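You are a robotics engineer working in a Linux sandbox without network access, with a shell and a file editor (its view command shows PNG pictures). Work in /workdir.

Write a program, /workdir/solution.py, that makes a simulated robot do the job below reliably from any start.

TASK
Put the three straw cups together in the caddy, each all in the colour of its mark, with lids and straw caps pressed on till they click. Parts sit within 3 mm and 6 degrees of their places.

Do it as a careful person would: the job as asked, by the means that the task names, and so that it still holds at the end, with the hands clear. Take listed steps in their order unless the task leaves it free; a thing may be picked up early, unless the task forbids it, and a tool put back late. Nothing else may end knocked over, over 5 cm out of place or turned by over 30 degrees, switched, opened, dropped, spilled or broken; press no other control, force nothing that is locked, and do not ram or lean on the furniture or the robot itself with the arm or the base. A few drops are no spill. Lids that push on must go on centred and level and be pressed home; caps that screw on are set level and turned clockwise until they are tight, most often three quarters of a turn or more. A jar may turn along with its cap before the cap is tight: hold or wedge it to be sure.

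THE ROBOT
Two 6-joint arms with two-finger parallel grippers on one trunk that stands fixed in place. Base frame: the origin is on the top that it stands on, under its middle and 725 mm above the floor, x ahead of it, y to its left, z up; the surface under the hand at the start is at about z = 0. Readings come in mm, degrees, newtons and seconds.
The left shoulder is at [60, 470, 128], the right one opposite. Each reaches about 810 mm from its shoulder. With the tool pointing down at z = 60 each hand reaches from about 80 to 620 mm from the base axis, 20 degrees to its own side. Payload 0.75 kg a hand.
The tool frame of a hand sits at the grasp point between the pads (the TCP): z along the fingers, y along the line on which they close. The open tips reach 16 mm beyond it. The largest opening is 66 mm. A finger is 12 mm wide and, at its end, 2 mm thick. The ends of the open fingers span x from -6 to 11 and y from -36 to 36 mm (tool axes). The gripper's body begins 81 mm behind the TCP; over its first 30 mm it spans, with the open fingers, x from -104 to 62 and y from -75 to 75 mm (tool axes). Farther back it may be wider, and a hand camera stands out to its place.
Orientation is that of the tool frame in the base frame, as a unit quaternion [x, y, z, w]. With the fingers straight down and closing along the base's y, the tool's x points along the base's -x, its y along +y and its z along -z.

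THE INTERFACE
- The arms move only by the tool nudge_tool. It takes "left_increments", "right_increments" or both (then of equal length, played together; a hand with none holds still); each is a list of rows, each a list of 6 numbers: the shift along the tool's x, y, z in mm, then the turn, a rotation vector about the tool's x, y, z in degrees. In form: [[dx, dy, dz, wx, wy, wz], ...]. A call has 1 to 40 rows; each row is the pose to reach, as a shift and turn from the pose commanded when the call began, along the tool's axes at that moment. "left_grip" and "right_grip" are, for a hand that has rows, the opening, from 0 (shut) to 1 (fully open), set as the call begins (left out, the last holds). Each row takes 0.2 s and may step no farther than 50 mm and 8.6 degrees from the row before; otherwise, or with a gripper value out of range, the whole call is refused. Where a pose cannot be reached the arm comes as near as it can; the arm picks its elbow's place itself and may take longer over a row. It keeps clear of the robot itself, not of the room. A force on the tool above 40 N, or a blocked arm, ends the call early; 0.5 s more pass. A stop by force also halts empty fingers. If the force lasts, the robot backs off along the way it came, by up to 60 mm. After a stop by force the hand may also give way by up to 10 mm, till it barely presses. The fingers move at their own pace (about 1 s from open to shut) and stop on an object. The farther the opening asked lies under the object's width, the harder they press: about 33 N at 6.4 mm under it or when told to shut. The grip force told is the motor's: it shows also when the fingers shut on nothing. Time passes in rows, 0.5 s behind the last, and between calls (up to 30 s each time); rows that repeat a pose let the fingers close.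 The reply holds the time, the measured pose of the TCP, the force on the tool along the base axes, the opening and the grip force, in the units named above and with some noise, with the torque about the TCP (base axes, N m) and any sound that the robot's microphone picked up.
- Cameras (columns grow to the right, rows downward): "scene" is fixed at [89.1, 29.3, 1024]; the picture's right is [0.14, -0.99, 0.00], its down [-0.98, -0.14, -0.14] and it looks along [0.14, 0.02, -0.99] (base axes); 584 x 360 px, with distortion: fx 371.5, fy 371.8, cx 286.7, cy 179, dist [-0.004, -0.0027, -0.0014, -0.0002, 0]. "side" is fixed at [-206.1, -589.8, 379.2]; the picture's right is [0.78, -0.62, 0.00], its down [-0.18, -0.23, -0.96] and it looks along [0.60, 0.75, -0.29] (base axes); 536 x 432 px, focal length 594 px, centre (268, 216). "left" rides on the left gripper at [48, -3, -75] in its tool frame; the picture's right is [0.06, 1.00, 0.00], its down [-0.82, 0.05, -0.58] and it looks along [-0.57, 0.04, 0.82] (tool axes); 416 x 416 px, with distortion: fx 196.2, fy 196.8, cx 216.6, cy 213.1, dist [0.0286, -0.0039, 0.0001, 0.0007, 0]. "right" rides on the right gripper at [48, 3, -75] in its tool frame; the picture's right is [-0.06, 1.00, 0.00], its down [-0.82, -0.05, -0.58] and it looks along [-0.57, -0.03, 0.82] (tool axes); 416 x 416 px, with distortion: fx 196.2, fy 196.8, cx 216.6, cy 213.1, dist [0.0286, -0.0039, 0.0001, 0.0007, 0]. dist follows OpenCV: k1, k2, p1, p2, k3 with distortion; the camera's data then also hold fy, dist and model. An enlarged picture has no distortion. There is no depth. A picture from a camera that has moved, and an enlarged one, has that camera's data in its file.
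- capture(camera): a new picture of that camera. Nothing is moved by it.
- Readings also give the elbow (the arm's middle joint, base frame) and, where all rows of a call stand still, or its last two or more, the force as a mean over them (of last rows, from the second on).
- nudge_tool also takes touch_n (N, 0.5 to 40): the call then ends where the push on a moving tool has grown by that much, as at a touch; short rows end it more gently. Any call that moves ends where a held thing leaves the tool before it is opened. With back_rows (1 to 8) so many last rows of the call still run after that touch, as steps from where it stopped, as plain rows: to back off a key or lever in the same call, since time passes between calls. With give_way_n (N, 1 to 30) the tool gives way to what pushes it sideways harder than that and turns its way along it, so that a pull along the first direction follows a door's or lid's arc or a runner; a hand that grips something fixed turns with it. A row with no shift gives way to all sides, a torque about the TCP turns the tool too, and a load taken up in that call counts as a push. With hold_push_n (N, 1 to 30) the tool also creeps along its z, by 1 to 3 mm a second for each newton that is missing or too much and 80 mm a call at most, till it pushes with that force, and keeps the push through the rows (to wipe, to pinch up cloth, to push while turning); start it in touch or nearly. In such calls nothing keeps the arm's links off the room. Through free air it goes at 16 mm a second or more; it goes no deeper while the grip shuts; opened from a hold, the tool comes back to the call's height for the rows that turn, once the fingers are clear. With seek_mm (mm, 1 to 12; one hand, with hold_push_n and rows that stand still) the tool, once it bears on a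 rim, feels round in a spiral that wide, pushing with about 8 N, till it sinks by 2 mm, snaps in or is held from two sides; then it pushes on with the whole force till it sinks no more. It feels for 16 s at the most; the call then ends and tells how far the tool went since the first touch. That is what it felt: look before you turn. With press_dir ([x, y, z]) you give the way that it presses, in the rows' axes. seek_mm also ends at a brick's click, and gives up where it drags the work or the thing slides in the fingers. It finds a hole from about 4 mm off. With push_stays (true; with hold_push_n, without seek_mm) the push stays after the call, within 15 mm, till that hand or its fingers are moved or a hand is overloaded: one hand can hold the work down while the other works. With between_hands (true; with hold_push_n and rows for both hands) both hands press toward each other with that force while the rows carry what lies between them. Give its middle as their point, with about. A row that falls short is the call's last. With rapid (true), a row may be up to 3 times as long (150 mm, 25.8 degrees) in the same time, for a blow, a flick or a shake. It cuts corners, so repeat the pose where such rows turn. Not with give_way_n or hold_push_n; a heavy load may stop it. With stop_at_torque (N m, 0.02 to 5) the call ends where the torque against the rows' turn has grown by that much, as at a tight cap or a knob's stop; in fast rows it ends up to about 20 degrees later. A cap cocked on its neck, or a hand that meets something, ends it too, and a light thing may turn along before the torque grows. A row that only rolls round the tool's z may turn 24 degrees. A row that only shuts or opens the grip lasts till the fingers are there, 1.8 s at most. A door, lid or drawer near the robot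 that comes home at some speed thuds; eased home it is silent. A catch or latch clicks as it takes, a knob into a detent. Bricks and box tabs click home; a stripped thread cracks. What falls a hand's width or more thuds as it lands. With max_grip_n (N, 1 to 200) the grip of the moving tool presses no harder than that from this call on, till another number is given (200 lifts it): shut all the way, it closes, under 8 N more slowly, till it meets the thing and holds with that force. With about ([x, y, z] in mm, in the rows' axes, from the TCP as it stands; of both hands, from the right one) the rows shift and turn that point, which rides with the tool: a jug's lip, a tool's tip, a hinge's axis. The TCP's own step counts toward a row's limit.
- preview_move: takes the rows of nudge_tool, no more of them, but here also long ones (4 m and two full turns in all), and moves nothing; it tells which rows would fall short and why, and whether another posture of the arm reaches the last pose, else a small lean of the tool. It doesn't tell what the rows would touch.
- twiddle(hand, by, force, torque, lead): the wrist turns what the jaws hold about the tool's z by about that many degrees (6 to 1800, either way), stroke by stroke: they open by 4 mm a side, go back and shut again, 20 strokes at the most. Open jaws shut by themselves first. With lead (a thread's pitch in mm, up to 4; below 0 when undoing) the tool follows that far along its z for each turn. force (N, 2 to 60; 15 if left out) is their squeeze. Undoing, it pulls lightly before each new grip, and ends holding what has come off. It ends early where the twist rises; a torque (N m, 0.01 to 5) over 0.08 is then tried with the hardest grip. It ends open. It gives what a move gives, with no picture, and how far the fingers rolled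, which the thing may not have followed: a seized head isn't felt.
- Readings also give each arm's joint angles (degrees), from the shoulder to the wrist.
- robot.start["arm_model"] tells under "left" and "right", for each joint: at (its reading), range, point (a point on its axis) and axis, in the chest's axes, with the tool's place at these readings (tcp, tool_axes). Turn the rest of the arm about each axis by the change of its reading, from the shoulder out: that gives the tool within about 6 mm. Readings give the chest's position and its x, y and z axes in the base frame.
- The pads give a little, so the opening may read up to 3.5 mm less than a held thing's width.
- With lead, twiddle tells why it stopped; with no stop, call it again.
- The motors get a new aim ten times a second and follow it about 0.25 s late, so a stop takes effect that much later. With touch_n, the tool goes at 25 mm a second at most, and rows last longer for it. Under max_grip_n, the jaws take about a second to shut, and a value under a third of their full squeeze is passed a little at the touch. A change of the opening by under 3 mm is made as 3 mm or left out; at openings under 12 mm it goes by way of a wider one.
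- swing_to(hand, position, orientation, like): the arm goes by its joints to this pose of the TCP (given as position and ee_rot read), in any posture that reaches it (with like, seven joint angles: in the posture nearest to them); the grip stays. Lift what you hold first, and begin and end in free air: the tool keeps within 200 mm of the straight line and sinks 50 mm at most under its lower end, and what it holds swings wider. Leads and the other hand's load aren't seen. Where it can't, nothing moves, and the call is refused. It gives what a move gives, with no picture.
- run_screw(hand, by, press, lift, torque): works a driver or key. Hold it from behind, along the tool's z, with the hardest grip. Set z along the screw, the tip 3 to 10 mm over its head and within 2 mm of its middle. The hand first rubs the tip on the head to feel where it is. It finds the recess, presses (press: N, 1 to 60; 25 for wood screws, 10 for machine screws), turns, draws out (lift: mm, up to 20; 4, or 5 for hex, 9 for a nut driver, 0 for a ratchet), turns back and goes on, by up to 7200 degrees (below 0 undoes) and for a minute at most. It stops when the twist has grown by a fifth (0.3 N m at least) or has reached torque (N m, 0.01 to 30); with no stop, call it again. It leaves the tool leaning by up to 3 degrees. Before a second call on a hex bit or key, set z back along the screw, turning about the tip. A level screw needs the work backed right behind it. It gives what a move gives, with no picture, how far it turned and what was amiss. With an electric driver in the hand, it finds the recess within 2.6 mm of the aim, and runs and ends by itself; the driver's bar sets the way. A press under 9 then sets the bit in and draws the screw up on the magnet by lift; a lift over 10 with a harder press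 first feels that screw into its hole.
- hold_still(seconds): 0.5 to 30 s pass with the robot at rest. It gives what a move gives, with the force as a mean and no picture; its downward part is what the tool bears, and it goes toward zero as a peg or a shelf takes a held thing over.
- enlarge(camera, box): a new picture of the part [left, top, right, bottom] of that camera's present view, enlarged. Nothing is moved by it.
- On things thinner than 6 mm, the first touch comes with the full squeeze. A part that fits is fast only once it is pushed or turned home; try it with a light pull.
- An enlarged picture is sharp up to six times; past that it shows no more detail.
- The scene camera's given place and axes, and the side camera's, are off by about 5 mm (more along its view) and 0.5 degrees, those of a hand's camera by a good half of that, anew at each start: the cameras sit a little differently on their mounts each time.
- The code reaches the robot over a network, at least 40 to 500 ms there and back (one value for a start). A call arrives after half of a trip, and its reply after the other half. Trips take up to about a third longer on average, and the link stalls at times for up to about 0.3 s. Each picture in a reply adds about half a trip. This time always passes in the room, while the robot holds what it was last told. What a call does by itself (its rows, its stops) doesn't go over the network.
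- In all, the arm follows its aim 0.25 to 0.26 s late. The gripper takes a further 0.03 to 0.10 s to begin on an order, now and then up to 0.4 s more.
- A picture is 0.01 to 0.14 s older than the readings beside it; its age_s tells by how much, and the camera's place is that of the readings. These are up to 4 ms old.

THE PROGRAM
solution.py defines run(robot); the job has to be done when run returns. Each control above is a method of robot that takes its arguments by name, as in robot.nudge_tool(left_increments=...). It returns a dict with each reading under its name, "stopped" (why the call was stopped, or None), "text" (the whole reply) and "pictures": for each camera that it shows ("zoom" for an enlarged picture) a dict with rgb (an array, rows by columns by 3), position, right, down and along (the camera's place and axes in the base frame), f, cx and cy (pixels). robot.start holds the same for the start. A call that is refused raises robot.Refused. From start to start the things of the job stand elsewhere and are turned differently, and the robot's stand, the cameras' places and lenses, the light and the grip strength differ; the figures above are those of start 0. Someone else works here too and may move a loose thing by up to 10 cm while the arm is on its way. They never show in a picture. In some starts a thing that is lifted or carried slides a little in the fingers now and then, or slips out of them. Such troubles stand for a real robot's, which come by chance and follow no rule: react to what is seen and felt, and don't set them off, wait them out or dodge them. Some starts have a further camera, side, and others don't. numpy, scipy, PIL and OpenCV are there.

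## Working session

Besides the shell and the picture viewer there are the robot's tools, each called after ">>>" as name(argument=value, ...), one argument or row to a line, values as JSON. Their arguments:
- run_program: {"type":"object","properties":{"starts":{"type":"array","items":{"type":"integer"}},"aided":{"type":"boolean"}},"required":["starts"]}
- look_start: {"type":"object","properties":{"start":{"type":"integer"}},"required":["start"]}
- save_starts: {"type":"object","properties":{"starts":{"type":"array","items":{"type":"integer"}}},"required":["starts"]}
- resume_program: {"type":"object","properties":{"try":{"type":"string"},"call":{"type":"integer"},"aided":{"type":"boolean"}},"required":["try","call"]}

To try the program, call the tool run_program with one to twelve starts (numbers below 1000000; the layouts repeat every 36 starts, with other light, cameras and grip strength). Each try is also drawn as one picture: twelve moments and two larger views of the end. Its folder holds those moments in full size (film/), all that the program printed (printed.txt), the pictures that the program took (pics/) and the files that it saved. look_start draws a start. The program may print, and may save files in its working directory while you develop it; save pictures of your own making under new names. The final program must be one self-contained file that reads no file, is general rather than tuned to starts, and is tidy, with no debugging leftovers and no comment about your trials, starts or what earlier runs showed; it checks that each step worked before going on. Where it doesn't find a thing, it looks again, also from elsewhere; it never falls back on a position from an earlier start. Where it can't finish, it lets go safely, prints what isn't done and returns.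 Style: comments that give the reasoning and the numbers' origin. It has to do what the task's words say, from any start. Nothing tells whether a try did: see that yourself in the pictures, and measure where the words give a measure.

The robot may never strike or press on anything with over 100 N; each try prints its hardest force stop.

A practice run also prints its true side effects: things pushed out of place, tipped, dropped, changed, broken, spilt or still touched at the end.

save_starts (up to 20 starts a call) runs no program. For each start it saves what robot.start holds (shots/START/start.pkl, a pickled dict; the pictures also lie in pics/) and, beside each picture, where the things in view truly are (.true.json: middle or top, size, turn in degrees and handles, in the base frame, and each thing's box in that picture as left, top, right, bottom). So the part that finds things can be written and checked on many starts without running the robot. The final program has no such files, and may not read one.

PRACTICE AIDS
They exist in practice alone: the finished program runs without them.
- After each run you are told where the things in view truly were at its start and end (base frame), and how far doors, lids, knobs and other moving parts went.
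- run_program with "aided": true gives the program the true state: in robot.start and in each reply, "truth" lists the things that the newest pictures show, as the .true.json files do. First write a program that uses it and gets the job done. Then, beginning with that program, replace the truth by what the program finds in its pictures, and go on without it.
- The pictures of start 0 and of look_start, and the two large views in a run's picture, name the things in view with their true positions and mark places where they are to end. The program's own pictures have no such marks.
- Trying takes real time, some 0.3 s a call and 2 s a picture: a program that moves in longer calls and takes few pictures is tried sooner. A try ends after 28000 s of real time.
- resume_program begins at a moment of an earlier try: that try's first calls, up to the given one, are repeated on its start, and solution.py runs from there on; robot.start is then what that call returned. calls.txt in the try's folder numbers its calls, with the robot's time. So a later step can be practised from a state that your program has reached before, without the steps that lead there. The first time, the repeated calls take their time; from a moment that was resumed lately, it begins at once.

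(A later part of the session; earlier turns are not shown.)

```bash
cd /workdir && cat src/d_chain.py src/e_arm.py
```

```text
# ---------------------------------------------------------------- kinematics

JOINTS = [0, 1, 3, 4, 5, 6]     # the third of the seven readings is no joint


def wrapped(angle):
    return (angle + np.pi) % (2 * np.pi) - np.pi


class Chain:
    """An arm as its readings tell it: waist, shoulder, elbow and a wrist whose three axes meet."""

    def __init__(self, model, chest):
        self.limits = np.array(model["range"])[JOINTS] * DEG
        self.points = np.array(model["point"])[JOINTS] + chest
        self.axes = unit(np.array(model["axis"])[JOINTS])
        u, _, vt = np.linalg.svd(np.array(model["tool_axes"]).T)
        self.tool = pose(np.array(model["tcp"]) + chest, u @ vt)
        # From here on the model holds at all joints 0, where forearm and tool are in line.
        self.tool, self.points, self.axes = self.frames(-np.array(model["at"])[JOINTS] * DEG)
        self.hand_length = np.linalg.norm(self.tool[:3, 3] - self.points[4])

    def frames(self, q):
        """The tool's pose, and a point on each joint's axis with its direction."""
        R, p = np.eye(3), np.zeros(3)
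        points, axes = np.empty((6, 3)), np.empty((6, 3))
        for j in range(6):
            points[j], axes[j] = R @ self.points[j] + p, R @ self.axes[j]
            R = R @ rot(self.axes[j] * q[j])
            p = points[j] - R @ self.points[j]
        return pose(p, R) @ self.tool, points, axes

    def forward(self, q):
        return self.frames(q)[0]

    def jacobian(self, q):
        T, points, axes = self.frames(q)
        return np.vstack([np.cross(axes, T[:3, 3] - points).T, axes.T])

    def inverse(self, T):
        """Joint angles with the elbow up and the wrist bent forward, or None out of range."""
        def angle(a, b, axis):
            a, b = a - axis * (a @ axis), b - axis * (b @ axis)
            return np.arctan2(np.cross(a, b) @ axis, a @ b)

        shoulder, elbow, wrist, axes = self.points[1], self.points[2], self.points[4], self.axes
        aim = T[:3, 3] - self.hand_length * T[:3, 2] - shoulder
        upper, fore = elbow - shoulder, wrist - elbow
        cosine = (aim @ aim - upper @ upper - fore @ fore) / 2 / np.linalg.norm(upper) / np.linalg.norm(fore)
        if abs(cosine) > 0.995:
            return None
        q = np.zeros(6)
        q[0] = angle(np.cross(axes[1], UP) * np.sign(axes[1, 1]), aim, axes[0])
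        q[2] = np.sign(axes[2, 1]) * np.arccos(cosine) - angle(upper, fore, axes[2])
        R = rot(axes[0] * q[0])
        q[1] = angle(upper + rot(axes[2] * q[2]) @ fore, R.T @ aim, axes[1])
        R = (R @ rot(axes[1] * q[1]) @ rot(axes[2] * q[2])).T @ T[:3, :3] @ self.tool[:3, :3].T
        pointing = R @ self.tool[:3, 2]
        q[4] = np.arccos(np.clip(pointing @ self.tool[:3, 2], -1, 1))
        q[3] = angle(rot(axes[4] * q[4]) @ self.tool[:3, 2], pointing, axes[3])
        q[5] = rotvec((rot(axes[3] * q[3]) @ rot(axes[4] * q[4])).T @ R) @ axes[5]
        return q

    def margin(self, q):
        """Degrees to the nearest end of a joint, or to the straight wrist."""
        return min((q - self.limits[:, 0]).min(), (self.limits[:, 1] - q).min(), q[4] - 10 * DEG) / DEG


# ---------------------------------------------------------------- arms

# Measured by sweeping the joints: they yield by SOFT (rad per N m) and stick within +-PLAY of their aim.
SOFT = np.array([0.1, 0.18, 0.055, 0.55, 0.2, 0.5]) * DEG
GIVE = np.array([0.14, 0.17, 0.07, 0.85, 0.45, 1.0]) * DEG      # the same under a push on the fingers
PLAY = np.array([0.13, 0.60, 0.36, 0.15, 0.21, 0.13]) * DEG
PLAY_PER_LOAD = np.array([0, 0.05, 0, 0, 0, 0]) * DEG
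LEARNED_MOST = np.array([0.25, 0.7, 0.5, 0.25, 0.3, 0.2]) * DEG
# What the readings may be off by: joint zeros, the seat of the arm, the seat of its camera.
ARM_DOUBT = np.r_[np.array([2, 1.5, 1.5, 4, 2, 2]) * DEG, [2.5] * 3, [0.6 * DEG] * 3, [3.5] * 3, [0.4 * DEG] * 3]
FULL_OPENING = 66.0


class Trouble(Exception):
    """A step did not work; the message says what was seen or felt."""


class Arm:
    """Moves one hand to true poses, allowing for calibration, sag and sticking joints."""

    def __init__(self, station, side):
        self.station, self.side = station, side
        start = station.robot.start
        self.chain = Chain(start["arm_model"][side], np.round(start["chest position"]))
        self.shoulder = self.chain.points[1]
        self.errors = np.zeros(18)
        self.aim, self.anchored = None, False       # the joints' last command, and whether it is sure
        self.way = np.zeros(6)                      # how each joint last turned
        self.learned = np.zeros((2, 6))             # corrections to both ends of the play
        self.held, self.in_hand = None, None
        self.read(start)

    def read(self, reply):
        """Joint angles come rounded to 0.1 degrees; the tool's place refines them."""
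        q = np.array(reply[self.side + "_joint angles"])[JOINTS] * DEG
        T = pose(reply[self.side + "_position"], Rotation.from_quat(reply[self.side + "_ee_rot"]).as_matrix())
        noise = np.array([0.05] * 3 + [0.05 * DEG] * 3)
        A = np.vstack([np.eye(6) / (0.035 * DEG), self.chain.jacobian(q) / noise[:, None]])
        self.q = q + np.linalg.lstsq(A, np.r_[np.zeros(6), gap(self.chain.forward(q), T) / noise], rcond=None)[0]
        self.width = reply[self.side + "_gripper_width"]
        self.force = np.array(reply.get(self.side + "_mean force", reply[self.side + "_wrist_force"]))

    def seat(self):
        turn = rot(self.errors[9:12])
        return pose(self.errors[6:9] + self.shoulder - turn @ self.shoulder, turn)

    def pose_at(self, q):
        return self.seat() @ self.chain.forward(q + self.errors[:6])

    @property
    def pose(self):
        return self.pose_at(self.q)

    def solve(self, T, margin=2):
        q = self.chain.inverse(inv(self.seat()) @ T)
        if q is None or self.chain.margin(q - self.errors[:6]) < margin:
            return None
        return q - self.errors[:6]

    def camera(self, view):
        """True pose of this hand's camera in a view, and how it changes with each of the errors."""
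        T, points, axes = self.chain.frames(view.q + self.errors[:6])
        T = (self.seat() @ T @ inv(self.chain.forward(view.q)) @ view.given
             @ pose(self.errors[12:15], rot(self.errors[15:])))
        A = np.zeros((6, 18))
        A[:3, :6], A[3:, :6] = np.cross(axes, T[:3, 3] - points).T, axes.T
        A[:, 6:12] = carried_to(pose(self.shoulder), T)
        A[:3, 12:15] = A[3:, 15:] = T[:3, :3]
        return T, A

    def bodies(self, q=None, width=None):
        """Fingers, palm, forearm and upper arm, each with its pose."""
        T, points, _ = self.chain.frames((self.q if q is None else q) + self.errors[:6])
        T, points = self.seat() @ T, apply(self.seat(), points)
        half = (self.width if width is None else width) / 2
        return ([(FINGERS[s], T @ pose([0, s * half, 0])) for s in (1, -1)] + [(PALM, T)]
                + [(LINK, along(points[a], points[b] - points[a])) for a, b in ((2, 4), (1, 2))])

    def sag_and_play(self, q):
        T, points, axes = self.chain.frames(q)
        load = np.zeros(6)
        for kg, at, last in ((0.8, (points[1] + points[2]) / 2, 2), (0.75, 0.4 * points[2] + 0.6 * points[4], 3),
                             (0.9, points[4] + 80 * T[:3, 2], 5)):
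            load[:last] += (axes * np.cross(at - points, UP)).sum(1)[:last] * kg * 9.81e-3
        return SOFT * load, PLAY + PLAY_PER_LOAD * np.abs(load)

    def band(self, q):
        """The least and the most by which an aim can lead its joint without moving it."""
        sag, play = self.sag_and_play(q)
        return np.array([sag - play, sag + play]) + self.learned

    def anchor(self):
        """Rows count from the last command, which no reading tells; swing_to sets one outright."""
        self.aim, self.anchored = self.q + self.sag_and_play(self.q)[0], True
        T = self.chain.forward(self.aim)
        try:
            self.station.call("swing_to", hand=self.side, position=T[:3, 3].tolist(),
                              orientation=Rotation.from_matrix(T[:3, :3]).as_quat().tolist(),
                              like=np.insert(self.aim / DEG, 2, 0).tolist())
        except self.station.robot.Refused:
            self.anchored = False

    def rows_between(self, a, b, speed=49.0):
        """How many rows the way between two postures takes at so many mm a row."""
        step = gap(self.chain.forward(a), self.chain.forward(b))
        return max(np.linalg.norm(step[:3]) / speed, np.linalg.norm(step[3:]) / (8.3 * DEG),
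                   np.abs(b - a).max() / (16 * DEG))

    def send(self, aims, **options):
        """Plays joint aims as rows, with more between those that are too far apart for one."""
        spaced = []
        for a, b in zip([self.aim] + aims, aims):
            n = int(self.rows_between(a, b)) + 1
            spaced += [a + (b - a) * (k + 1) / n for k in range(n)]
        for first in range(0, len(spaced), 40):
            part, back = spaced[first:first + 40], inv(self.chain.forward(self.aim))
            steps = [back @ self.chain.forward(aim) for aim in part]
            rows = [np.r_[D[:3, 3], rotvec(D[:3, :3]) / DEG].tolist() for D in steps]
            reply = self.station.call("nudge_tool", **{self.side + "_increments": rows}, **options)
            self.aim = part[-1]
            if reply["stopped"]:
                self.aim, self.anchored = self.q, False     # a stop sets the command to where the hand is
                break
        return reply["stopped"]

    def follow(self, path, speed=42.0, rest=2, **options):
        """Goes through joint places at speed mm a row, each aim leading its joint by the play.

        The motors' aims tremble by about 0.1 degrees, which would ratchet a joint on while its aim
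        rests at an end of the play, so the aims return to the middle. Returns the last leading ones.
        """
        places = np.array([self.q] + list(path))
        rows = np.cumsum([0] + [1e-6 + 1.1 * self.rows_between(a, b, 1.1 * speed) for a, b in zip(places, places[1:])])
        at = np.linspace(0, rows[-1], int(rows[-1]) + 2)
        if len(at) > 3:     # eases out
            at = np.r_[at[:-1], at[-1] - 0.3 * at[1], at[-1]]
        places = np.array([np.interp(at, rows, column) for column in places.T]).T
        aims, way = [], np.zeros(6)
        for here, q in zip(places, places[1:]):
            low, high = self.band(q)
            way = np.where(np.abs(q - here) > 0.01 * DEG, np.sign(q - here), way)
            lead = (high + low) / 2 + way * (high - low) / 2
            aims += [q + lead] if aims or len(at) < 3 else [here + lead, q + lead]
        self.way = np.where(way != 0, way, self.way)
        stopped = self.send(aims + aims[-1:] * rest + [q + (high + low) / 2] * bool(rest), **options)
        if stopped:
            raise Trouble(f"the {self.side} arm was stopped: {stopped}")
        return aims[-1]

    def straight(self, start, goal, spacing):
        """Joint places along a straight line between two poses, or None if it leaves the reach."""
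        step = gap(start, goal)
        n = int(max(np.linalg.norm(step[:3]) / spacing, np.linalg.norm(step[3:]) / (5 * DEG))) + 1
        path = [self.solve(moved(start, step * (k + 1) / n), 0.5) for k in range(n)]
        if any(q is None for q in path) or np.abs(np.diff(path + path[-1:], axis=0)).max() > 40 * DEG:
            return None
        return path

    def glide(self, goal, spacing=12.0, **options):
        path = self.straight(self.pose, goal, spacing)
        if path is None:
            raise Trouble(f"the {self.side} arm cannot reach along a line")
        return self.follow(path, **options)

    def miss(self, goal, point):
        """How far a point of the tool, and the tool's axes, are from where goal has them."""
        return gap(self.pose @ pose(point), goal @ pose(point))

    def correct(self, goal, point=(0, 0, 0), speed=6.0):
        """One short step to goal; what a joint falls short by goes into the ends of its play.
        Shoulder and elbow have much play, so a slight lean is preferred to turning them back."""
        J = carried_to(self.pose, self.pose @ pose(point)) @ self.chain.jacobian(self.q)
        weights = 1 / np.array([0.3] * 3 + [0.5 * DEG] * 3)
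        miss = self.miss(goal, point) * weights
        best = None
        for still in ((), (1,), (2,), (1, 2)):
            used = np.array([j not in still for j in range(6)])
            A = J * weights[:, None] * used
            step = np.linalg.solve(A.T @ A + np.eye(6) / (3 * DEG) ** 2, A.T @ miss)
            cost = np.sum((A @ step - miss) ** 2) + (step * self.way < 0) @ [0, 8.0, 3.0, 0, 0, 0]
            if best is None or cost < best[0]:
                best = cost, step
        step, start = best[1] * (np.abs(best[1]) > 0.04 * DEG), self.q
        self.follow([start + step], speed)
        gain = np.where((self.q - start) * np.sign(step) > 0.08 * DEG, 0.5, 0.9)
        self.learned += np.array([step < 0, step > 0]) * gain * (start + step - self.q)
        self.learned = np.clip(self.learned, -LEARNED_MOST, LEARNED_MOST)
        DBG('        step', step / DEG, (self.q - start - step) / DEG)

    def settle(self, goal, within, point=(0, 0, 0), height=1.0, tries=5):
        """Corrects till the point is within so many mm sideways and in height."""
        for attempt in range(tries + 1):
            miss = self.miss(goal, point)
            DBG('      settle', miss[:3], miss[3:] / DEG)
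            if np.hypot(*miss[:2]) < within and abs(miss[2]) < height and np.linalg.norm(miss[3:]) < 1.5 * DEG:
                return True
            if attempt < tries:
                self.correct(goal, point)
        return False

    def push(self, q, point, newtons):
        """Aims beyond q by as much as each joint gives under a force straight down on the point.
        Aiming lower along a line instead would push sideways by half as much again."""
        T = self.chain.forward(q)
        torque = (carried_to(T, T @ pose(point)) @ self.chain.jacobian(q))[2] * -newtons / 1000
        sag, play = self.sag_and_play(q)
        aim = q + sag + GIVE * torque + play * np.tanh(torque / 0.3)
        return self.send([self.aim + (aim - self.aim) * min(k / 3, 1) for k in range(1, 5)])

    def grip(self, width, force=200):
        self.send([self.aim], **{self.side + "_grip": float(np.clip(width / FULL_OPENING, 0, 1))}, max_grip_n=force)
```

```bash
cd /workdir && cat src/f_world.py
```

```text
# ---------------------------------------------------------------- what stands where

def information(shift, turn, R=np.eye(3)):
    """Inverse covariance of a step from spreads in mm and degrees along the axes R."""
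    A = np.kron(np.eye(2), R)
    return A @ np.diag(1 / np.r_[shift, np.array(turn) * DEG] ** 2) @ A.T


# What is left of a camera's error in one picture once all is calibrated.
VIEW_NOISE = {"scene": information([0.1] * 3, [0.01] * 3), "left": information([0.4] * 3, [0.1] * 3)}
VIEW_NOISE["right"] = VIEW_NOISE["left"]
SCENE_DOUBT = np.r_[[7.0] * 3, [0.6 * DEG] * 3]


class Thing:
    """A shape at a pose. Its place is believed near `expected`, as firmly as `belief` says."""

    def __init__(self, kind, colour, shape, T):
        self.kind, self.colour, self.shape = kind, colour, shape
        self.name = f"{colour} {kind}" if colour else kind
        self.done = self.clicked = False
        self.rest_at(T)

    def expect(self, T, belief):
        self.T, self.expected, self.belief = T, T, belief

    def rest_at(self, T, rise=0.1, lean=0.05):
        """On a support mainly place and heading are open; a straw leans a little in its hole."""
        lean = max(lean, 1.5) if self.kind == "straw" and T[2, 2] > 0.9 else lean
        turn = lean if self.kind in SHAPES and T[2, 2] > 0.9 else 25
        self.expect(T, information([15, 15, rise], [lean, lean, turn]))

    @property
    def middle(self):
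        return apply(self.T, self.shape.middle)

    @property
    def corners(self):
        return apply(self.T, self.shape.corners)

    @property
    def in_holder(self):
        return self.kind == "straw" and self.T[2, 2] > 0.95 and abs(self.T[2, 3] - STRAW_IN_HOLDER) < 2.5


def lying(kind, middle, yaw):
    """Pose of a round part on its side, with its top toward yaw."""
    shape = SHAPES[kind]
    slope = {"beaker": 3.15 / 85.5, "straw": 2.9 / 128, "cap": 0.0}[kind]
    axis = unit(heading(yaw) + slope * UP)
    foot = {"beaker": 26.0, "straw": 4.1, "cap": 8.5}[kind]
    return along(np.r_[middle[:2] - axis[:2] * shape.length / 2, foot], axis)


class Station:
    """The robot, its cameras and the things found so far."""

    def __init__(self, robot):
        self.robot = robot
        self.arms = {side: Arm(self, side) for side in SIDES}
        self.scene_error = np.zeros(6)
        self.things, self.lost = {}, {}
        self.fixtures = [(MAST, pose())] + [(PLINTH, pose(a.shoulder * [1, 1, 0])) for a in self.arms.values()]
        self.floor = 0.0        # the hands stay above this
        self.clicks = 0
        self.lenses = {name: View(robot.start["pictures"][name], name) for name in ("scene",) + SIDES}
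        self.mounts = {side: inv(arm.chain.forward(arm.q)) @ self.lenses[side].given
                       for side, arm in self.arms.items()}

    def call(self, name, **arguments):
        reply = getattr(self.robot, name)(**arguments)
        if "left_position" in reply:
            for arm in self.arms.values():
                arm.read(reply)
        self.clicks += any(text.startswith("heard") and ("snap" in text or "click" in text)
                           for text in reply["text"].splitlines())
        return reply

    def other(self, arm):
        return self.arms["left" if arm.side == "right" else "right"]

    # ---- pictures

    def camera(self, view):
        """Calibrated pose of a view's camera, and its change with all 42 calibration values."""
        A = np.zeros((6, 42))
        if view.camera == "scene":
            A[:, :6] = np.eye(6)
            return moved(view.given, self.scene_error), A
        first = 6 + 18 * SIDES.index(view.camera)
        T, A[:, first:first + 18] = self.arms[view.camera].camera(view)
        return T, A

    def lens(self, camera, q=None):
        """The camera's whole view as it would be now, or at q, without taking a picture."""
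        view = self.lenses[camera]
        if camera != "scene":
            view.q = self.arms[camera].q if q is None else q
            view.given = self.arms[camera].chain.forward(view.q) @ self.mounts[camera]
        view.T = self.camera(view)[0]
        view.arms = {side: (arm.q if side != camera else view.q, arm.width) for side, arm in self.arms.items()}
        return view

    def look(self, camera, points=None, border=12.0):
        """A new picture: the whole view, or enlarged to the points and border mm around them."""
        lens = self.lens(camera)
        if points is None:
            picture = self.call("capture", camera=camera)["pictures"][camera]
        else:
            depth = np.maximum(lens.depth(points), 30)
            uv, pad = lens.project(points), (border * lens.f[0] / depth)[:, None]
            low, high = np.maximum((uv - pad).min(0), 0), np.minimum((uv + pad).max(0), lens.size)
            half = np.minimum(lens.size * max(((high - low) / lens.size).max(), 1 / 6), lens.size) / 2
            middle = np.clip((low + high) / 2, half, lens.size - half)
            corners = [int(round(v)) for v in np.r_[middle - half, middle + half]]
            picture = self.call("enlarge", camera=camera, box=corners)["pictures"]["zoom"]
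        view = View(picture, camera, None if points is None else lens.wood)
        if points is None:
            lens.wood = view.wood
        view.q = self.arms[camera].q if camera != "scene" else None
        view.offset, view.noise = np.zeros(6), VIEW_NOISE[camera]
        view.T = self.camera(view)[0]
        view.arms = {side: (arm.q, arm.width) for side, arm in self.arms.items()}
        return view

    def in_the_way(self, view, without=None):
        """Shape, pose and colour of all that is known to show in a view."""
        found = [(t.shape, t.T, t.colour) for t in self.things.values() if t.name != without]
        found += [(shape, T, None) for shape, T in self.fixtures]
        for side, (q, width) in view.arms.items():
            bodies = self.arms[side].bodies(q, width - 1.5)
            found += [(shape, T, None) for shape, T in (bodies[:2] if side == view.camera else bodies)]
        return found

    def blockers(self, view, thing):
        """What may hide part of a thing in a view."""
        found = self.in_the_way(view, thing.name)
        if thing.in_holder and "holder" not in self.things:
            found.append((HOLDER, pose(thing.T[:3, 3] * [1, 1, 0]), None))

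        def cone(shape, T):
            ray = apply(T, shape.middle) - view.T[:3, 3]
            return unit(ray), np.arcsin(shape.radius / np.linalg.norm(ray)) if shape.radius < np.linalg.norm(ray) else np.pi

        ray, angle = cone(thing.shape, thing.T)
        cones = [cone(shape, T) for shape, T, _ in found]
        return [b for b, (r, a) in zip(found, cones) if np.arccos(np.clip(r @ ray, -1, 1)) < a + angle]

    def edges(self, view, thing, mm):
        """A thing's edges in a view, looked for within mm of where they should be; None out of view."""
        depth = view.depth(thing.middle)
        if depth < 20 or not view.inside(view.project(thing.middle), -thing.shape.radius * view.f[0] / depth):
            return None
        reach = float(np.clip(mm * view.f[0] / depth, 2, 70)) if mm else 0
        edges = Edges(view, thing.shape, thing.T, thing.colour, reach, self.blockers(view, thing))
        edges.reach, edges.thing, edges.tolerance = reach, thing, 0.8 + 0.35 * view.f[0] / depth
        return edges

    def filled(self, thing, views):
        """The share of a part's body that shows its colour, or None where it is hidden."""
        values = []
        for view in views:
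            X = apply(thing.T, thing.shape.core)
            seen = view.inside(view.project(X), 2) & (view.depth(X) > 20)
            for shape, T, _ in self.blockers(view, thing) if seen.any() else ():
                eye = apply(inv(T), view.T[:3, 3])
                seen &= shape.hit(eye, apply(inv(T), X) - eye, 1.5) > 0.995
            values += list(view.sample(view.map(thing.colour), view.project(X)[None])[0, seen] > 0.5)
        return np.mean(values) if len(values) > 3 else None

    # ---- fitting

    def fit(self, things, views, reaches=(4, 2, 1), calibrate=False, noise=None):
        """Least squares over the things' poses, each picture's own error and, if asked, the calibration.

        Returns for each thing how many samples of its outline lie on an edge, and how many should.
        """
        n = 42 + 6 * (len(things) + len(views))
        slots = {id(x): slice(42 + 6 * k, 48 + 6 * k) for k, x in enumerate(list(things) + list(views))}
        doubt = np.r_[SCENE_DOUBT, ARM_DOUBT, ARM_DOUBT]
        for mm in reaches:
            sightings = [e for e in (self.edges(v, t, mm) for v in views for t in things) if e]
            for _ in range(3):
                H, pull = np.zeros((n, n)), np.zeros(n)
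                H[:42, :42] = np.diag(1 / doubt ** 2)
                pull[:42] = -calibrate * np.r_[self.scene_error, self.arms["left"].errors, self.arms["right"].errors] / doubt ** 2
                for thing in things:
                    s = slots[id(thing)]
                    H[s, s], pull[s] = thing.belief, thing.belief @ gap(thing.T, thing.expected)
                chains = {}
                for view in views:
                    s = slots[id(view)]
                    H[s, s] = view.noise if noise is None else noise
                    pull[s] = -H[s, s] @ view.offset
                    chains[id(view)] = np.zeros((6, n))
                    chains[id(view)][:, s] = np.eye(6)
                    if calibrate:
                        chains[id(view)][:, :42] = self.camera(view)[1]
                for e in sightings:
                    h, g = e.normal_form(e.view.T, e.thing.T, max(e.reach / 2, 1.0))
                    A = -carried_to(e.view.T, e.thing.T) @ chains[id(e.view)]
                    A[:, slots[id(e.thing)]] += np.eye(6)
                    H += A.T @ h @ A
                    pull += A.T @ g
                step = np.linalg.solve(H, pull)
                self.scene_error += step[:6]
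                for k, side in enumerate(SIDES):
                    self.arms[side].errors += step[6 + 18 * k:24 + 18 * k]
                for thing in things:
                    thing.T = moved(thing.T, step[slots[id(thing)]])
                for view in views:
                    view.offset = view.offset + step[slots[id(view)]]
                    view.T = moved(self.camera(view)[0], view.offset)
        covariance = np.linalg.inv(H)
        counts = np.zeros((len(things), 2))
        for e in sightings:
            counts[things.index(e.thing)] += e.support(e.view.T, e.thing.T, e.tolerance), e.expected
        for thing, (seen, expected) in zip(things, counts):
            thing.seen, thing.match = seen, seen / (expected + 4)
            thing.covariance = covariance[slots[id(thing)], slots[id(thing)]]
        self.covariance = covariance[:42, :42]

    def fit_alone(self, thing, views, reaches):
        """Fits one thing with the cameras taken as they are."""
        for mm in reaches:
            sightings = [e for e in (self.edges(v, thing, mm) for v in views) if e]
            for _ in range(3):
                H, pull = thing.belief.copy(), thing.belief @ gap(thing.T, thing.expected)
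                for e in sightings:
                    h, g = e.normal_form(e.view.T, thing.T, max(e.reach / 2, 1.0))
                    H, pull = H + h, pull + g
                thing.T = moved(thing.T, np.linalg.solve(H, pull))
        thing.seen = sum(e.support(e.view.T, thing.T, e.tolerance) for e in sightings)
        thing.match = thing.seen / (sum(e.expected for e in sightings) + 8)
        return thing

    # ---- finding

    @staticmethod
    def blobs(view, colour):
        """The pixels of each patch of a colour."""
        mask = (view.map(colour) > 0.5).astype(np.uint8)
        count, labels, stats, _ = cv2.connectedComponentsWithStats(mask)
        for k in range(1, count):
            x, y, w, h, area = stats[k]
            if area >= 10:
                rows, columns = np.nonzero(labels[y:y + h, x:x + w] == k)
                yield np.c_[columns + x, rows + y].astype(float)

    def find_caddy(self, view):
        """Three marks of different colours in a row at the wells' pitch, on a white block."""
        marks = []
        for colour in COLOURS:
            spots = [(view.on_level(b.mean(0), CADDY_TOP), len(b)) for b in self.blobs(view, colour)]
            marks.append([p for p, area in spots if on_table(p)
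                          and 200 < area * (view.depth(p) / view.f[0]) ** 2 < 2500])
        best = None
        for order in ((0, 1, 2), (1, 0, 2), (0, 2, 1)):
            for a, b, c in itertools.product(*(marks[k] for k in order)):
                if abs(np.linalg.norm(c - a) - 2 * WELL_PITCH) > 25 or np.linalg.norm(a + c - 2 * b) > 25:
                    continue
                for way in (1, -1):
                    R = rot(UP * np.arctan2(*(way * (c - a))[1::-1]))
                    caddy = Thing("caddy", None, Caddy([COLOURS[k] for k in order[::way]]),
                                  pose((a + b + c) / 3 - R @ [0, MARK_Y, CADDY_TOP], R))
                    caddy.expect(caddy.T, information([15, 15, 12], [1, 1, 10]))
                    self.fit_alone(caddy, [view], (10, 6, 3))
                    if caddy.match > 0.5 and (best is None or caddy.match > best.match):
                        best = caddy
        return best

    def guesses(self, view, kind, colour, fallen):
        """Poses in which a part would explain one of the patches of its colour: as it is laid out,
        or as it may come to rest after a fall, on the table or on another thing."""
        if kind == "straw" and not fallen:
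            # The holder's wood may be as yellow as a straw, so its free holes are tried as well.
            feet = [t.T[:3, 3] for t in self.things.values() if t.in_holder]
            for a, b in itertools.permutations(feet, 2):
                yield pose(a + unit(b - a) * HOLDER_PITCH * (1 if np.linalg.norm(b - a) > 75 else -1))
        least, most = {"beaker": (1000, 9000), "lid": (700, 5000), "cap": (90, 800), "straw": (50, 2200)}[kind]
        height = {"beaker": 28 if fallen else 44, "lid": 10, "cap": 8.5, "straw": 5.5 if fallen else 90}[kind]
        levels = [(0.0, None)] + [(t.T[2, 3] + TOPS[t.kind], t) for t in self.things.values() if fallen and t.kind in TOPS]
        for blob, (level, bearer) in itertools.product(self.blobs(view, colour), levels):
            p = view.on_level(blob.mean(0), level + height)
            if not on_table(p) or not least < len(blob) * (view.depth(p) / view.f[0]) ** 2 < most:
                continue
            if bearer and bearer.shape.distance(apply(inv(bearer.T), np.r_[p[:2], level - 1])) > 0:
                continue
            found = []
            if kind == "straw" and fallen:
                X = view.on_level(blob, level + height)
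                row = np.linalg.svd(X - p, full_matrices=False)[2][0]
                for way in (row, -row):     # from either end, as the other may be hidden
                    for middle in (p + way * (((X - p) @ way).max() - 70), p + way * (((X - p) @ way).min() + 70)):
                        found.append(lying(kind, middle, np.arctan2(way[1], way[0])))
            elif kind == "straw":
                # Of an upright thing, the top shows farthest from the point below the camera.
                tops = view.on_level(blob, STRAW_IN_HOLDER + STRAW.length - 6)
                far = np.linalg.norm((tops - view.T[:3, 3])[:, :2], axis=1)
                found.append(pose(np.r_[tops[far > far.max() - 11].mean(0)[:2], STRAW_IN_HOLDER]))
            else:
                if kind == "cap" or (kind == "beaker" and fallen):
                    found += [lying(kind, p, yaw) for yaw in np.arange(0, 360, 45 if kind == "cap" else 20) * DEG]
                if kind != "cap" or fallen:
                    found.append(pose(view.on_level(blob.mean(0), level + SHAPES[kind].length / 2) * [1, 1, 0]))
            yield from (shifted(T, UP * level) for T in found)

    def find(self, kind, colour, views, fallen=False):
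        """The best account of a part in these views, or None. Pictures on the leaflets fail
        because their outlines do not fit the part from more than one side."""
        tried, best = [], None
        for view in views:
            for T in self.guesses(view, kind, colour, fallen):
                if any(np.linalg.norm(T[:3, 3] - t[:3, 3]) < 5 and T[:3, 2] @ t[:3, 2] > 0.97 for t in tried):
                    continue
                part = Thing(kind, colour, SHAPES[kind], T)
                if self.overlaps(part) or (self.filled(part, [view]) or 0) < 0.25:
                    continue
                self.fit_alone(part, [view], (6, 3, 1.5))
                if part.match < 0.4 or (self.filled(part, [view]) or 0) < 0.6 or self.overlaps(part):
                    continue
                tried += [T, part.T]
                self.fit_alone(part, views, (2.5, 1.2))
                if part.match > 0.45 and (best is None or part.match > best.match):
                    best = part
        return best

    def overlaps(self, part):
        others = [(t.shape, t.T) for t in self.things.values() if t.name != part.name]
        others += [f for f in self.fixtures if f[0] is LEAFLET]
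        return any(shape.distance(apply(inv(T), part.middle)) < 0 for shape, T in others)

    def table_seen(self, view, X, margin=0):
        """For points on the table: are they in the picture with nothing known in front of them?"""
        seen = view.inside(view.project(X)) & (view.depth(X) > 50)
        for shape, T, _ in self.in_the_way(view):
            eye = apply(inv(T), view.T[:3, 3])
            seen &= shape.hit(eye, apply(inv(T), X) - eye, margin) > 0.999
        return seen

    def find_leaflets(self, views):
        """Leaning sheets: paper all over their face, and bare wood before and beside their foot."""
        masks = []
        for view in views:
            grid = np.stack(np.meshgrid(*(np.arange(0, n, 4) + 1.5 for n in view.size)), -1)
            free = self.table_seen(view, view.on_level(grid.reshape(-1, 2), 0)).reshape(grid.shape[:2])
            free = cv2.resize(cv2.erode(free.astype(np.uint8), np.ones((3, 3))), tuple(view.size)).astype(np.float32)
            masks.append((cv2.blur(1 - view.map("wood"), (3, 3)) * free, free))

        def scores(places, band):
            across, low = np.linspace(band - 210, 210 - band, 13), np.linspace(0.02, 0.25, 5)
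            face = [[134 * u, y, 265 * u] for u in (band / 300, band / 150, 0.3, 0.55) for y in across]
            front = [[-band, y, 0] for y in across]
            beside = [[134 * u, s * (210 + band), 265 * u] for u in low for s in (-1, 1)]
            c, s, means = np.cos(places[:, 2:]), np.sin(places[:, 2:]), []
            for X in map(np.array, (face, front, beside)):
                X = np.stack([places[:, :1] + c * X[:, 0] - s * X[:, 1], places[:, 1:2] + s * X[:, 0] + c * X[:, 1],
                              0 * c + X[:, 2]], -1)
                total, count = np.zeros(X.shape[:2]), np.zeros(X.shape[:2])
                for view, (paper, free) in zip(views, masks):
                    uv = view.project(X)
                    shown = view.inside(uv) & (view.depth(X) > 50)
                    total, count = total + view.sample(paper, uv) * shown, count + view.sample(free, uv) * shown
                # What cannot be seen counts as neither.
                means.append(((total + 0.05) / (count + 0.1)).mean(1))
            return means[0] - (means[1] + means[2]) / 2

        grid = box(np.arange(420, 620, 14), np.arange(-750, 400, 20), np.array([-8, 0, 8]) * DEG)
        values, found = scores(grid, 18), []
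        while values.max() > 0.3 and len(found) < 2:
            fine = grid[np.argmax(values)] + box(range(-15, 16, 3), range(-24, 25, 4), np.arange(-6, 7, 1.5) * DEG)
            x, y, yaw = fine[np.argmax(scores(fine, 5))]
            found.append((LEAFLET, pose([x, y, 0], rot(UP * yaw))))
            values[np.abs(grid[:, 1] - y) < 400] = 0
        return found

    def map_table(self, views):
        """Notes where bare wood was seen. Large dark patches elsewhere, such as a slate with food
        on it, are returned as low boxes."""
        cells = box(np.arange(0, 600, 5), np.arange(-600, 600, 5), [0]).reshape(120, 240, 3)
        wood, dark = np.zeros((2, 120, 240))
        for view in views:
            uv = view.project(cells)
            seen = self.table_seen(view, cells.reshape(-1, 3), 8).reshape(wood.shape)
            seen &= unit(view.T[:3, 3] - cells)[..., 2] > 0.45
            grey = (view.hsv[..., 1] < 0.28) & (view.hsv[..., 2] < 0.6)
            wood += seen * view.sample(view.map("wood"), uv)
            dark += seen * view.sample(grey.astype(np.float32), uv)
        self.unknown = cKDTree(cells[wood <= dark][:, :2])
        patches = cv2.morphologyEx(((dark > 0.5) & (wood < 0.5)).astype(np.uint8), cv2.MORPH_OPEN, np.ones((2, 2)))
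        patches = cv2.morphologyEx(patches, cv2.MORPH_CLOSE, np.ones((9, 9)))       # across the food
        count, labels, stats, _ = cv2.connectedComponentsWithStats(patches)
        found = []
        for k in range(1, count):
            if stats[k, 4] * 25 > 4000:
                corners = cv2.boxPoints(cv2.minAreaRect(cells[labels == k][:, :2].astype(np.float32)))
                found.append((Solid([[(x, y, z) for x, y in corners for z in (0, CLUTTER)]]), pose()))
        return found

    def align(self, view, things, span):
        """First guess for an uncalibrated hand: the turn about the fingertips, within span degrees,
        that lays the known things on their colours."""
        marks = {colour: [] for colour in COLOURS + ("white",)}
        for t in things:
            if t.kind == "caddy":
                for x, colour in zip((-WELL_PITCH, 0, WELL_PITCH), t.shape.marks):
                    marks[colour].append(apply(t.T, ring(7, CADDY_TOP, 12, (x, MARK_Y))))
                marks["white"].append(apply(t.T, box((-118, -41, 41, 118), (-42, -20, 5, 25, 42), (CADDY_TOP,))))
            elif t.kind == "lid":
                marks[t.colour].append(apply(t.T, ring(21, 12, 8)))
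            elif t.kind == "beaker":
                marks[t.colour].append(apply(t.T, np.vstack([ring(18, 20, 4), ring(20, 75, 4)])))
        turns = box(*[np.linspace(-span, span, 11) * DEG] * 3)
        R, tip = Rotation.from_rotvec(turns).as_matrix(), self.arms[view.camera].pose_at(view.q)[:3, 3]
        score = -np.sum(turns ** 2, axis=1) / (span * DEG) ** 2
        for colour, points in marks.items():
            uv = view.project(np.einsum("ni,kij->knj", np.vstack(points) - tip, R) + tip)
            score += (view.sample(cv2.GaussianBlur(view.map(colour), (0, 0), 2), uv) * view.inside(uv)).sum(1)
        best = R[np.argmax(score)]
        turned = pose(tip - best @ tip, best) @ view.T
        view.offset, view.T = gap(self.camera(view)[0], turned), turned


def on_table(p):
    """Within the arms' common reach on the table."""
    return -20 < p[0] < 680 and abs(p[1]) < 580
```

```bash
cd /workdir && cat src/g_plan.py src/h_survey.py
```

```text
# ---------------------------------------------------------------- clearances and paths

def skin(shape):
    """Points all over a shape, close enough that no part of the hand slips between them."""
    if not hasattr(shape, "skin"):
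        spacing = 5.0 if shape.radius < 80 else 8.0 if shape.radius < 140 else 18.0
        points = []
        for cloud in shape.clouds:
            for a, b, c in cloud[ConvexHull(cloud).simplices]:
                n = int(max(np.linalg.norm(b - a), np.linalg.norm(c - a), np.linalg.norm(c - b)) / spacing) + 2
                u, v = np.triu_indices(n + 1)
                points.append(a + np.outer(u / n, b - a) + np.outer(1 - v / n, c - a))
        points = np.vstack(points)
        shape.skin = points[np.unique(np.round(points / spacing), axis=0, return_index=True)[1]]
    return shape.skin


class Room:
    """Everything that one arm has to keep clear of, as points."""

    def __init__(self, station, arm, without=(), other_arm=True, extra=()):
        self.arm, self.floor = arm, station.floor
        bodies = [(t.shape, t.T) for t in station.things.values() if t not in without and t is not arm.held]
        bodies += station.fixtures + (station.other(arm).bodies() if other_arm else []) + list(extra)
        self.points = np.vstack([apply(T, skin(shape)) for shape, T in bodies])
        self.tree = cKDTree(self.points)

    def distance(self, shape, T, far=40.0):
        near = self.tree.query_ball_point(apply(T, shape.middle), shape.radius + far)
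        if not near:
            return far
        X = apply(inv(T), self.points[near])
        X = X[np.all((X > shape.corners.min(0) - far) & (X < shape.corners.max(0) + far), axis=1)]
        return min(far, shape.distance(X).min()) if len(X) else far

    def clearance(self, q, width, carrying=False):
        """The least distance of the hand and forearm from anything. Only on a journey do the table
        under the fingers and the held part count; at work the fingertips may come within 1 mm of it."""
        bodies = self.arm.bodies(q, width)[:4]
        if carrying and self.arm.held:
            bodies.append((self.arm.held.shape, bodies[2][1] @ self.arm.in_hand))
        lowest = [apply(T, shape.corners)[:, 2].min() - self.floor for shape, T in bodies]
        least = min(lowest + [40.0]) if carrying or min(lowest) < 1 else min(lowest[2:] + [40.0])
        for shape, T in bodies:
            if least > -15:
                least = min(least, self.distance(shape, T))
        return least

    def detours(self, start, goal):
        """Corners of joint paths: direct, with the shoulder raised to pass over things, or at random."""
        yield [start, goal]
        lift, fold = np.array([0, -1, 0, 0, 0, 0]) * DEG, np.array([0, -1, 0.6, 0, 0, 0]) * DEG
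        for k in (8, 16, 26, 38):
            yield [start, (start + goal) / 2 + k * lift, goal]
            yield [start, start + k * lift, goal + k * lift, goal]
            yield [start, start + k * fold, goal + k * fold, goal]
        chance = np.random.default_rng(0)
        for _ in range(60):
            offsets = chance.normal(size=(2, 6)) * [8, 10, 14, 10, 14, 0] * DEG + 14 * lift
            yield [start, start + offsets[0], goal + offsets[1], goal]

    def route(self, goal, width):
        """Joint places from here to goal."""
        arm, start = self.arm, self.arm.q
        ends = self.clearance(start, width, True), self.clearance(goal, width, True)
        best = None
        for corners in self.detours(start, goal):
            if min(arm.chain.margin(q) for q in corners[1:]) < 0.5:
                continue
            path = []
            for a, b in zip(corners, corners[1:]):
                swept = max(np.abs(b - a) @ [650, 650, 450, 250, 250, 120] / 45, np.abs(b - a).max() / (7 * DEG))
                n = int(swept) + 2
                path += [a + (b - a) * (k + 1) / n for k in range(n)]
            # A swinging arm strays by a centimetre or two, so 28 mm are wanted except near the ends.
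            spare = np.inf
            for k, q in enumerate(path):
                wanted = min(28, ends[0] - 2 + 3 * k, ends[1] - 2 + 3 * (len(path) - 1 - k))
                spare = min(spare, self.clearance(q, width, True) - wanted)
                if best is not None and spare < best[0]:
                    break
            if spare >= 0:
                return path
            if best is None or spare > best[0]:
                best = spare, path
        if best is None or best[0] < -10:
            raise Trouble(f"no free way for the {arm.side} arm")
        return best[1]


# ---------------------------------------------------------------- grasps

Handling = collections.namedtuple("Handling", "width opening force entry")
Hold = collections.namedtuple("Hold", "cost arm grasp spin")
# Width where it is gripped, opening to pass over it, grip force, and its way from first touch to its seat.
HANDLING = {"beaker": Handling(58.3, 66, 14, CADDY_TOP - WELL_FLOOR), "lid": Handling(18.4, 34, 200, 7),
            "straw": Handling(8, 26, 16, 98), "cap": Handling(17, 32, 200, 10)}
STANDOFF = 40.0     # the hand goes to and from a part along its fingers for this far
HOVER = 14.0        # a part is first looked at this far above its first touch


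def grasps(kind):
    """(cost, tool pose in the part's axes). The fingers close across the part's axis and are pitched
    against it with the camera toward the foot, since the wrist cannot roll the camera to the top."""
    def grasp(pitch, height, x, z):
        R = tool_axes(0, pitch * DEG)
        return pose(UP * height - R @ [x, 0, z], R)

    def on_stub(pitch, foot):
        """With the lowest corner of the fingertips 1 mm above a shoulder at that height."""
        sine = np.sin(pitch * DEG)
        return grasp(pitch, foot + 1 + (6.5 - 4 * sine) * sine, 4 * sine, 16)

    if kind == "beaker":
        return [(abs(p - 15) / 100, grasp(p, 80 - p / 15, 0, 6)) for p in (0, 15, 30, 45, 60, 80)]
    if kind == "lid":
        return [(abs(p - 15) / 100, on_stub(p, 11.5)) for p in (0, 15, 30, 42, 52)]
    if kind == "straw":     # under the collar where the fingers can get there, else above it
        return ([(abs(p - 65) / 100, grasp(p, 113, 0, 10)) for p in (55, 65, 80)]
                + [(0.6, grasp(p, 116, 0, 12.5)) for p in (78, 90, -90, -78)]       # for one that lies
                + [(0.5, on_stub(p, 130)) for p in (0, 20, 40)])
    # A cap is taken so deep that the fingertips end 2 mm over the table when it lies on its side.
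    lying_down = [(abs(p - 80) / 100, grasp(p, 10, 0, 16 - (6.5 - 6.5 * abs(np.cos(p * DEG))) / abs(np.sin(p * DEG))))
                  for p in (90, 80, 70, 105, 120, -90, -70, -55)]
    # Out of a tight corner it can also be fetched by its two ends, though not be put on that way.
    by_ends = [(0.3, pose(UP * 10, rot([s * 90 * DEG, 0, 0])) @ pose(-13 * UP)) for s in (1, -1)]
    return lying_down + by_ends + [(0.3, grasp(p, 10, 0, 9)) for p in (0, 25, 45)]


GRASPS = {kind: grasps(kind) for kind in SHAPES}
SPINS = np.arange(0, 360, 12) * DEG


def spun(T, spin):
    """A round part's pose turned about its axis; at 0 its x points down, or ahead if it stands."""
    z = T[:3, 2]
    x = -UP if abs(z[2]) < 0.7 else heading(0)
    x = unit(x - z * (x @ z))
    return pose(T[:3, 3], np.c_[x, np.cross(z, x), z] @ rot(UP * spin))


def best_hold(room, kind, T, grasp, lift):
    """The best way to have a part at T in this grasp, with room to come and go; or None."""
    arm, opening, ranked = room.arm, HANDLING[kind].opening, []
    for spin in SPINS:
        tool = spun(T, spin) @ grasp
        if tool[2, 2] > 0.2:
            continue
        qs = []
        for way in (tool, tool @ pose(-STANDOFF * UP), shifted(tool, UP * lift)):
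            qs.append(arm.solve(way, 3))
            if qs[-1] is None or np.abs(qs[-1] - qs[0]).max() > 35 * DEG:
                break
        else:
            # Near a joint's end or the outstretched arm there is no room left for corrections.
            margin = min(min(arm.chain.margin(q), q[2] / DEG - 20) for q in qs)
            ranked.append((5 / np.clip(margin, 2, 30), spin, qs))
    best = None
    for cost, spin, qs in sorted(ranked, key=lambda r: r[0]):
        if best and cost + 10 / 30 > best.cost:
            break
        free = room.clearance(qs[0], opening)
        if free > 2.5:
            free = min(free, room.clearance(qs[1], opening), room.clearance(qs[2], opening))
        if free > 2.5 and (best is None or cost + 10 / min(free, 30) < best.cost):
            best = Hold(cost + 10 / min(free, 30), arm, grasp, spin)
    return best


# ---------------------------------------------------------------- survey

SURVEY_FLOOR = 140.0    # with the usual clearance on top, a hand passes over any straw that was overlooked
LOOSE_VIEW = information([12] * 3, [5] * 3)     # a picture from a hand that is not calibrated yet


class Survey(Station):
    """Finds the things and calibrates arms and cameras on them."""

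    def travel(self, arm, q, **options):
        if not arm.anchored:
            arm.anchor()
        arm.learned *= 0.6      # what was learned holds only in part for another posture
        try:
            arm.follow(Room(self, arm).route(q, arm.width), **options)
        finally:
            self.carry(arm)

    def carry(self, arm):
        if arm.held:
            arm.held.T = arm.pose @ arm.in_hand

    def park(self, arm):
        """Beside the work and well above it, out of the scene camera's way."""
        side = np.sign(arm.shoulder[1])
        q = arm.solve(pose(arm.shoulder + [230, 50 * side, 190], tool_axes(-12 * DEG * side)))
        if np.abs(q - arm.q).max() > 5 * DEG:
            self.travel(arm, q, rest=0)

    def scene_tiles(self):
        """The work area in overlapping enlarged pictures of about 1 mm a pixel."""
        lens = self.lens("scene")
        uv = lens.project(box(np.linspace(30, 590, 8), np.linspace(-430, 490, 12), (0, 90)))
        uv = np.clip(uv, 0, lens.size)
        low, high, size = uv.min(0), uv.max(0), lens.size / 2.6
        counts = np.ceil((high - low - 0.25 * size) / (0.75 * size)).astype(int)
        views = []
        for middle in itertools.product(*(np.linspace(a + s / 2, b - s / 2, n)
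                                          for a, b, s, n in zip(low, high, size, counts))):
            if np.all(np.abs(uv - middle) < 0.4 * size, axis=1).sum() > 2:
                corners = lens.on_level(np.array([middle - size / 2, middle + size / 2]), 0)
                views.append(self.look("scene", corners, 0))
        return views

    def viewpoints(self, arm, target, count):
        """Postures that show the target above the fingers and differ as much as they can, so that
        the errors of the single joints can be told apart."""
        room, found = Room(self, arm), []
        toward = np.arctan2(*(target - arm.shoulder)[1::-1])
        for yaw, pitch, lean, reach, off in itertools.product(
                range(-150, 151, 25), (-15, 10, 35, 55), (-25, 0, 25), (170, 260), (-20, 20)):
            R = tool_axes(toward + yaw * DEG, pitch * DEG, lean * DEG)
            sight = R @ rot([off * DEG, 0, 0]) @ rot([0, -12 * DEG, 0]) @ UP
            T = pose(target - sight * (reach + 60) - R @ self.mounts[arm.side][:3, 3], R)
            q = arm.solve(T, 12)
            if q is not None and room.clearance(q, FULL_OPENING, True) > 35:
                found.append(q)
        if not found:
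            return []
        spread = np.array(found) * [3, 2, 2, 1.5, 1.5, 0.6]
        chosen = [int(np.argmin(np.linalg.norm(spread - np.median(spread, axis=0), axis=1)))]
        while len(chosen) < min(count, len(found)):
            chosen.append(int(np.argmax(np.linalg.norm(spread[:, None] - spread[chosen], axis=2).min(1))))
        tour = [chosen.pop(0)]
        while chosen:
            tour.append(chosen.pop(int(np.argmin(np.abs(np.array(found)[chosen] - found[tour[-1]]).sum(1)))))
        return [found[k] for k in tour]

    def missing(self):
        return [(kind, colour) for kind in SHAPES for colour in COLOURS if f"{colour} {kind}" not in self.things]

    def search(self, views):
        for kind, colour in self.missing():
            found = [self.find(kind, colour, views)]
            if f"{colour} {kind}" in self.lost and not (found[0] and found[0].match > 0.75):
                found.append(self.find(kind, colour, views, fallen=True))
            part = max(filter(None, found), key=lambda t: t.match, default=None)
            if part:
                DBG('  found', part.name, part.match, part.middle, part.T[:3, 2])
                part.rest_at(part.T)
                self.things[part.name] = part
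        self.place_holder()

    def place_holder(self):
        """The holder lies under the row of straws; those that are left in it tell where it has gone."""
        feet = {t.name: t.T[:3, 3] * [1, 1, 0] for t in self.things.values() if t.in_holder}
        if len(feet) == 3:
            middle = np.mean(list(feet.values()), axis=0)
            row = np.linalg.svd(list(feet.values()) - middle)[2][0]
            T = pose(middle, rot(UP * np.arctan2(row[1], row[0])))
            self.things["holder"] = Thing("holder", None, HOLDER, T)
            self.holes = {name: apply(inv(T), foot) for name, foot in feet.items()}
        elif "holder" in self.lost and "holder" not in self.things:
            holder = self.things["holder"] = self.lost["holder"]
            if feet:
                now, before = np.array(list(feet.values())), apply(holder.T, [self.holes[name] for name in feet])
                R = rot(turn_between(before[-1] - before[0], now[-1] - now[0]))
                holder.T = pose(now.mean(0) - R @ before.mean(0), R) @ holder.T

    def look_around(self, wanted, places):
        """Carries a hand's camera over these places and then over the whole table, and hands each
        picture to `wanted` till that returns True."""
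        for target in list(places) + list(box((110, 400), (0, 300, -300), [0])):
            arms = sorted(self.arms.values(), key=lambda a: np.linalg.norm(a.shoulder - target) + 300 * bool(a.held))
            for arm in arms:
                postures = self.viewpoints(arm, target, 2)
                for q in postures:
                    with contextlib.suppress(Trouble):
                        self.park(self.other(arm))
                        self.travel(arm, q)
                        if wanted(self.look(arm.side)):
                            return
                if postures:
                    break

    def search_around(self, views):
        """Looks for the missing parts from other sides, first where they were last seen."""
        def wanted(view):
            self.search([view] + views)
            return not self.missing()

        if self.missing():
            self.look_around(wanted, [t.middle * [1, 1, 0] for name, t in self.lost.items() if name not in self.things][:2])

    def landmarks(self):
        return [t for t in self.things.values() if t.kind != "holder"]

    def calibrate(self, arm, views):
        """Adds views of the caddy and the parts around it from many postures, and fits the arm to them."""
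        marks, caddy, good = self.landmarks(), self.things["caddy"], 0
        for q in self.viewpoints(arm, caddy.middle, 7):
            try:
                self.travel(arm, q)
            except Trouble:
                continue
            view = self.look(arm.side)
            self.align(view, marks, 7 if good < 2 else 3)
            kept = [(t.T, t.expected, t.belief) for t in marks]
            for t in marks:
                t.expect(t.T, information([0.5] * 3, [0.1] * 3))
            self.fit(marks, [view], (10, 5, 2.5), noise=LOOSE_VIEW)
            DBG('view', arm.side, round(caddy.match, 2), view.offset[:3], view.offset[3:] / DEG)
            for t, (T, expected, belief) in zip(marks, kept):
                t.T, t.expected, t.belief = T, expected, belief
            if caddy.match > 0.5:
                views.append(view)
                good += 1
                if good in (1, 2, 4):
                    self.fit(marks, views, (2,), calibrate=True)
        self.park(arm)
        return good

    def survey(self):
        self.floor = SURVEY_FLOOR
        for arm in self.arms.values():
            self.park(arm)
        whole, tiles = self.look("scene"), self.scene_tiles()
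        found = [c for c in map(self.find_caddy, tiles + [whole]) if c]
        if not found:
            raise Trouble("the caddy was not found")
        caddy = self.things["caddy"] = max(found, key=lambda c: c.seen)
        caddy.rest_at(pose(caddy.T[:3, 3] * [1, 1, 0], rot(UP * np.arctan2(caddy.T[1, 0], caddy.T[0, 0]))))
        self.fit([caddy], tiles, (6, 3, 1.5), calibrate=True)
        self.search(tiles)
        own = list(self.fixtures)
        self.fixtures = own + self.find_leaflets([whole])
        views = list(tiles)
        for arm in self.arms.values():
            self.calibrate(arm, views)
        self.fit(self.landmarks(), views, (2,), calibrate=True)
        whole.T = self.camera(whole)[0]
        wide = [whole] + views[len(tiles):]
        self.fixtures = own
        self.fixtures = own + self.find_leaflets(wide)
        for t in self.landmarks():
            if t.match < 0.4 and t is not caddy:
                del self.things[t.name]
        self.search(views)
        self.fit(self.landmarks(), views, (1.5, 1), calibrate=True)
        self.place_holder()
        self.fixtures += self.map_table(wide)
        self.search_around([])
        self.floor = 0.0
        return views
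```

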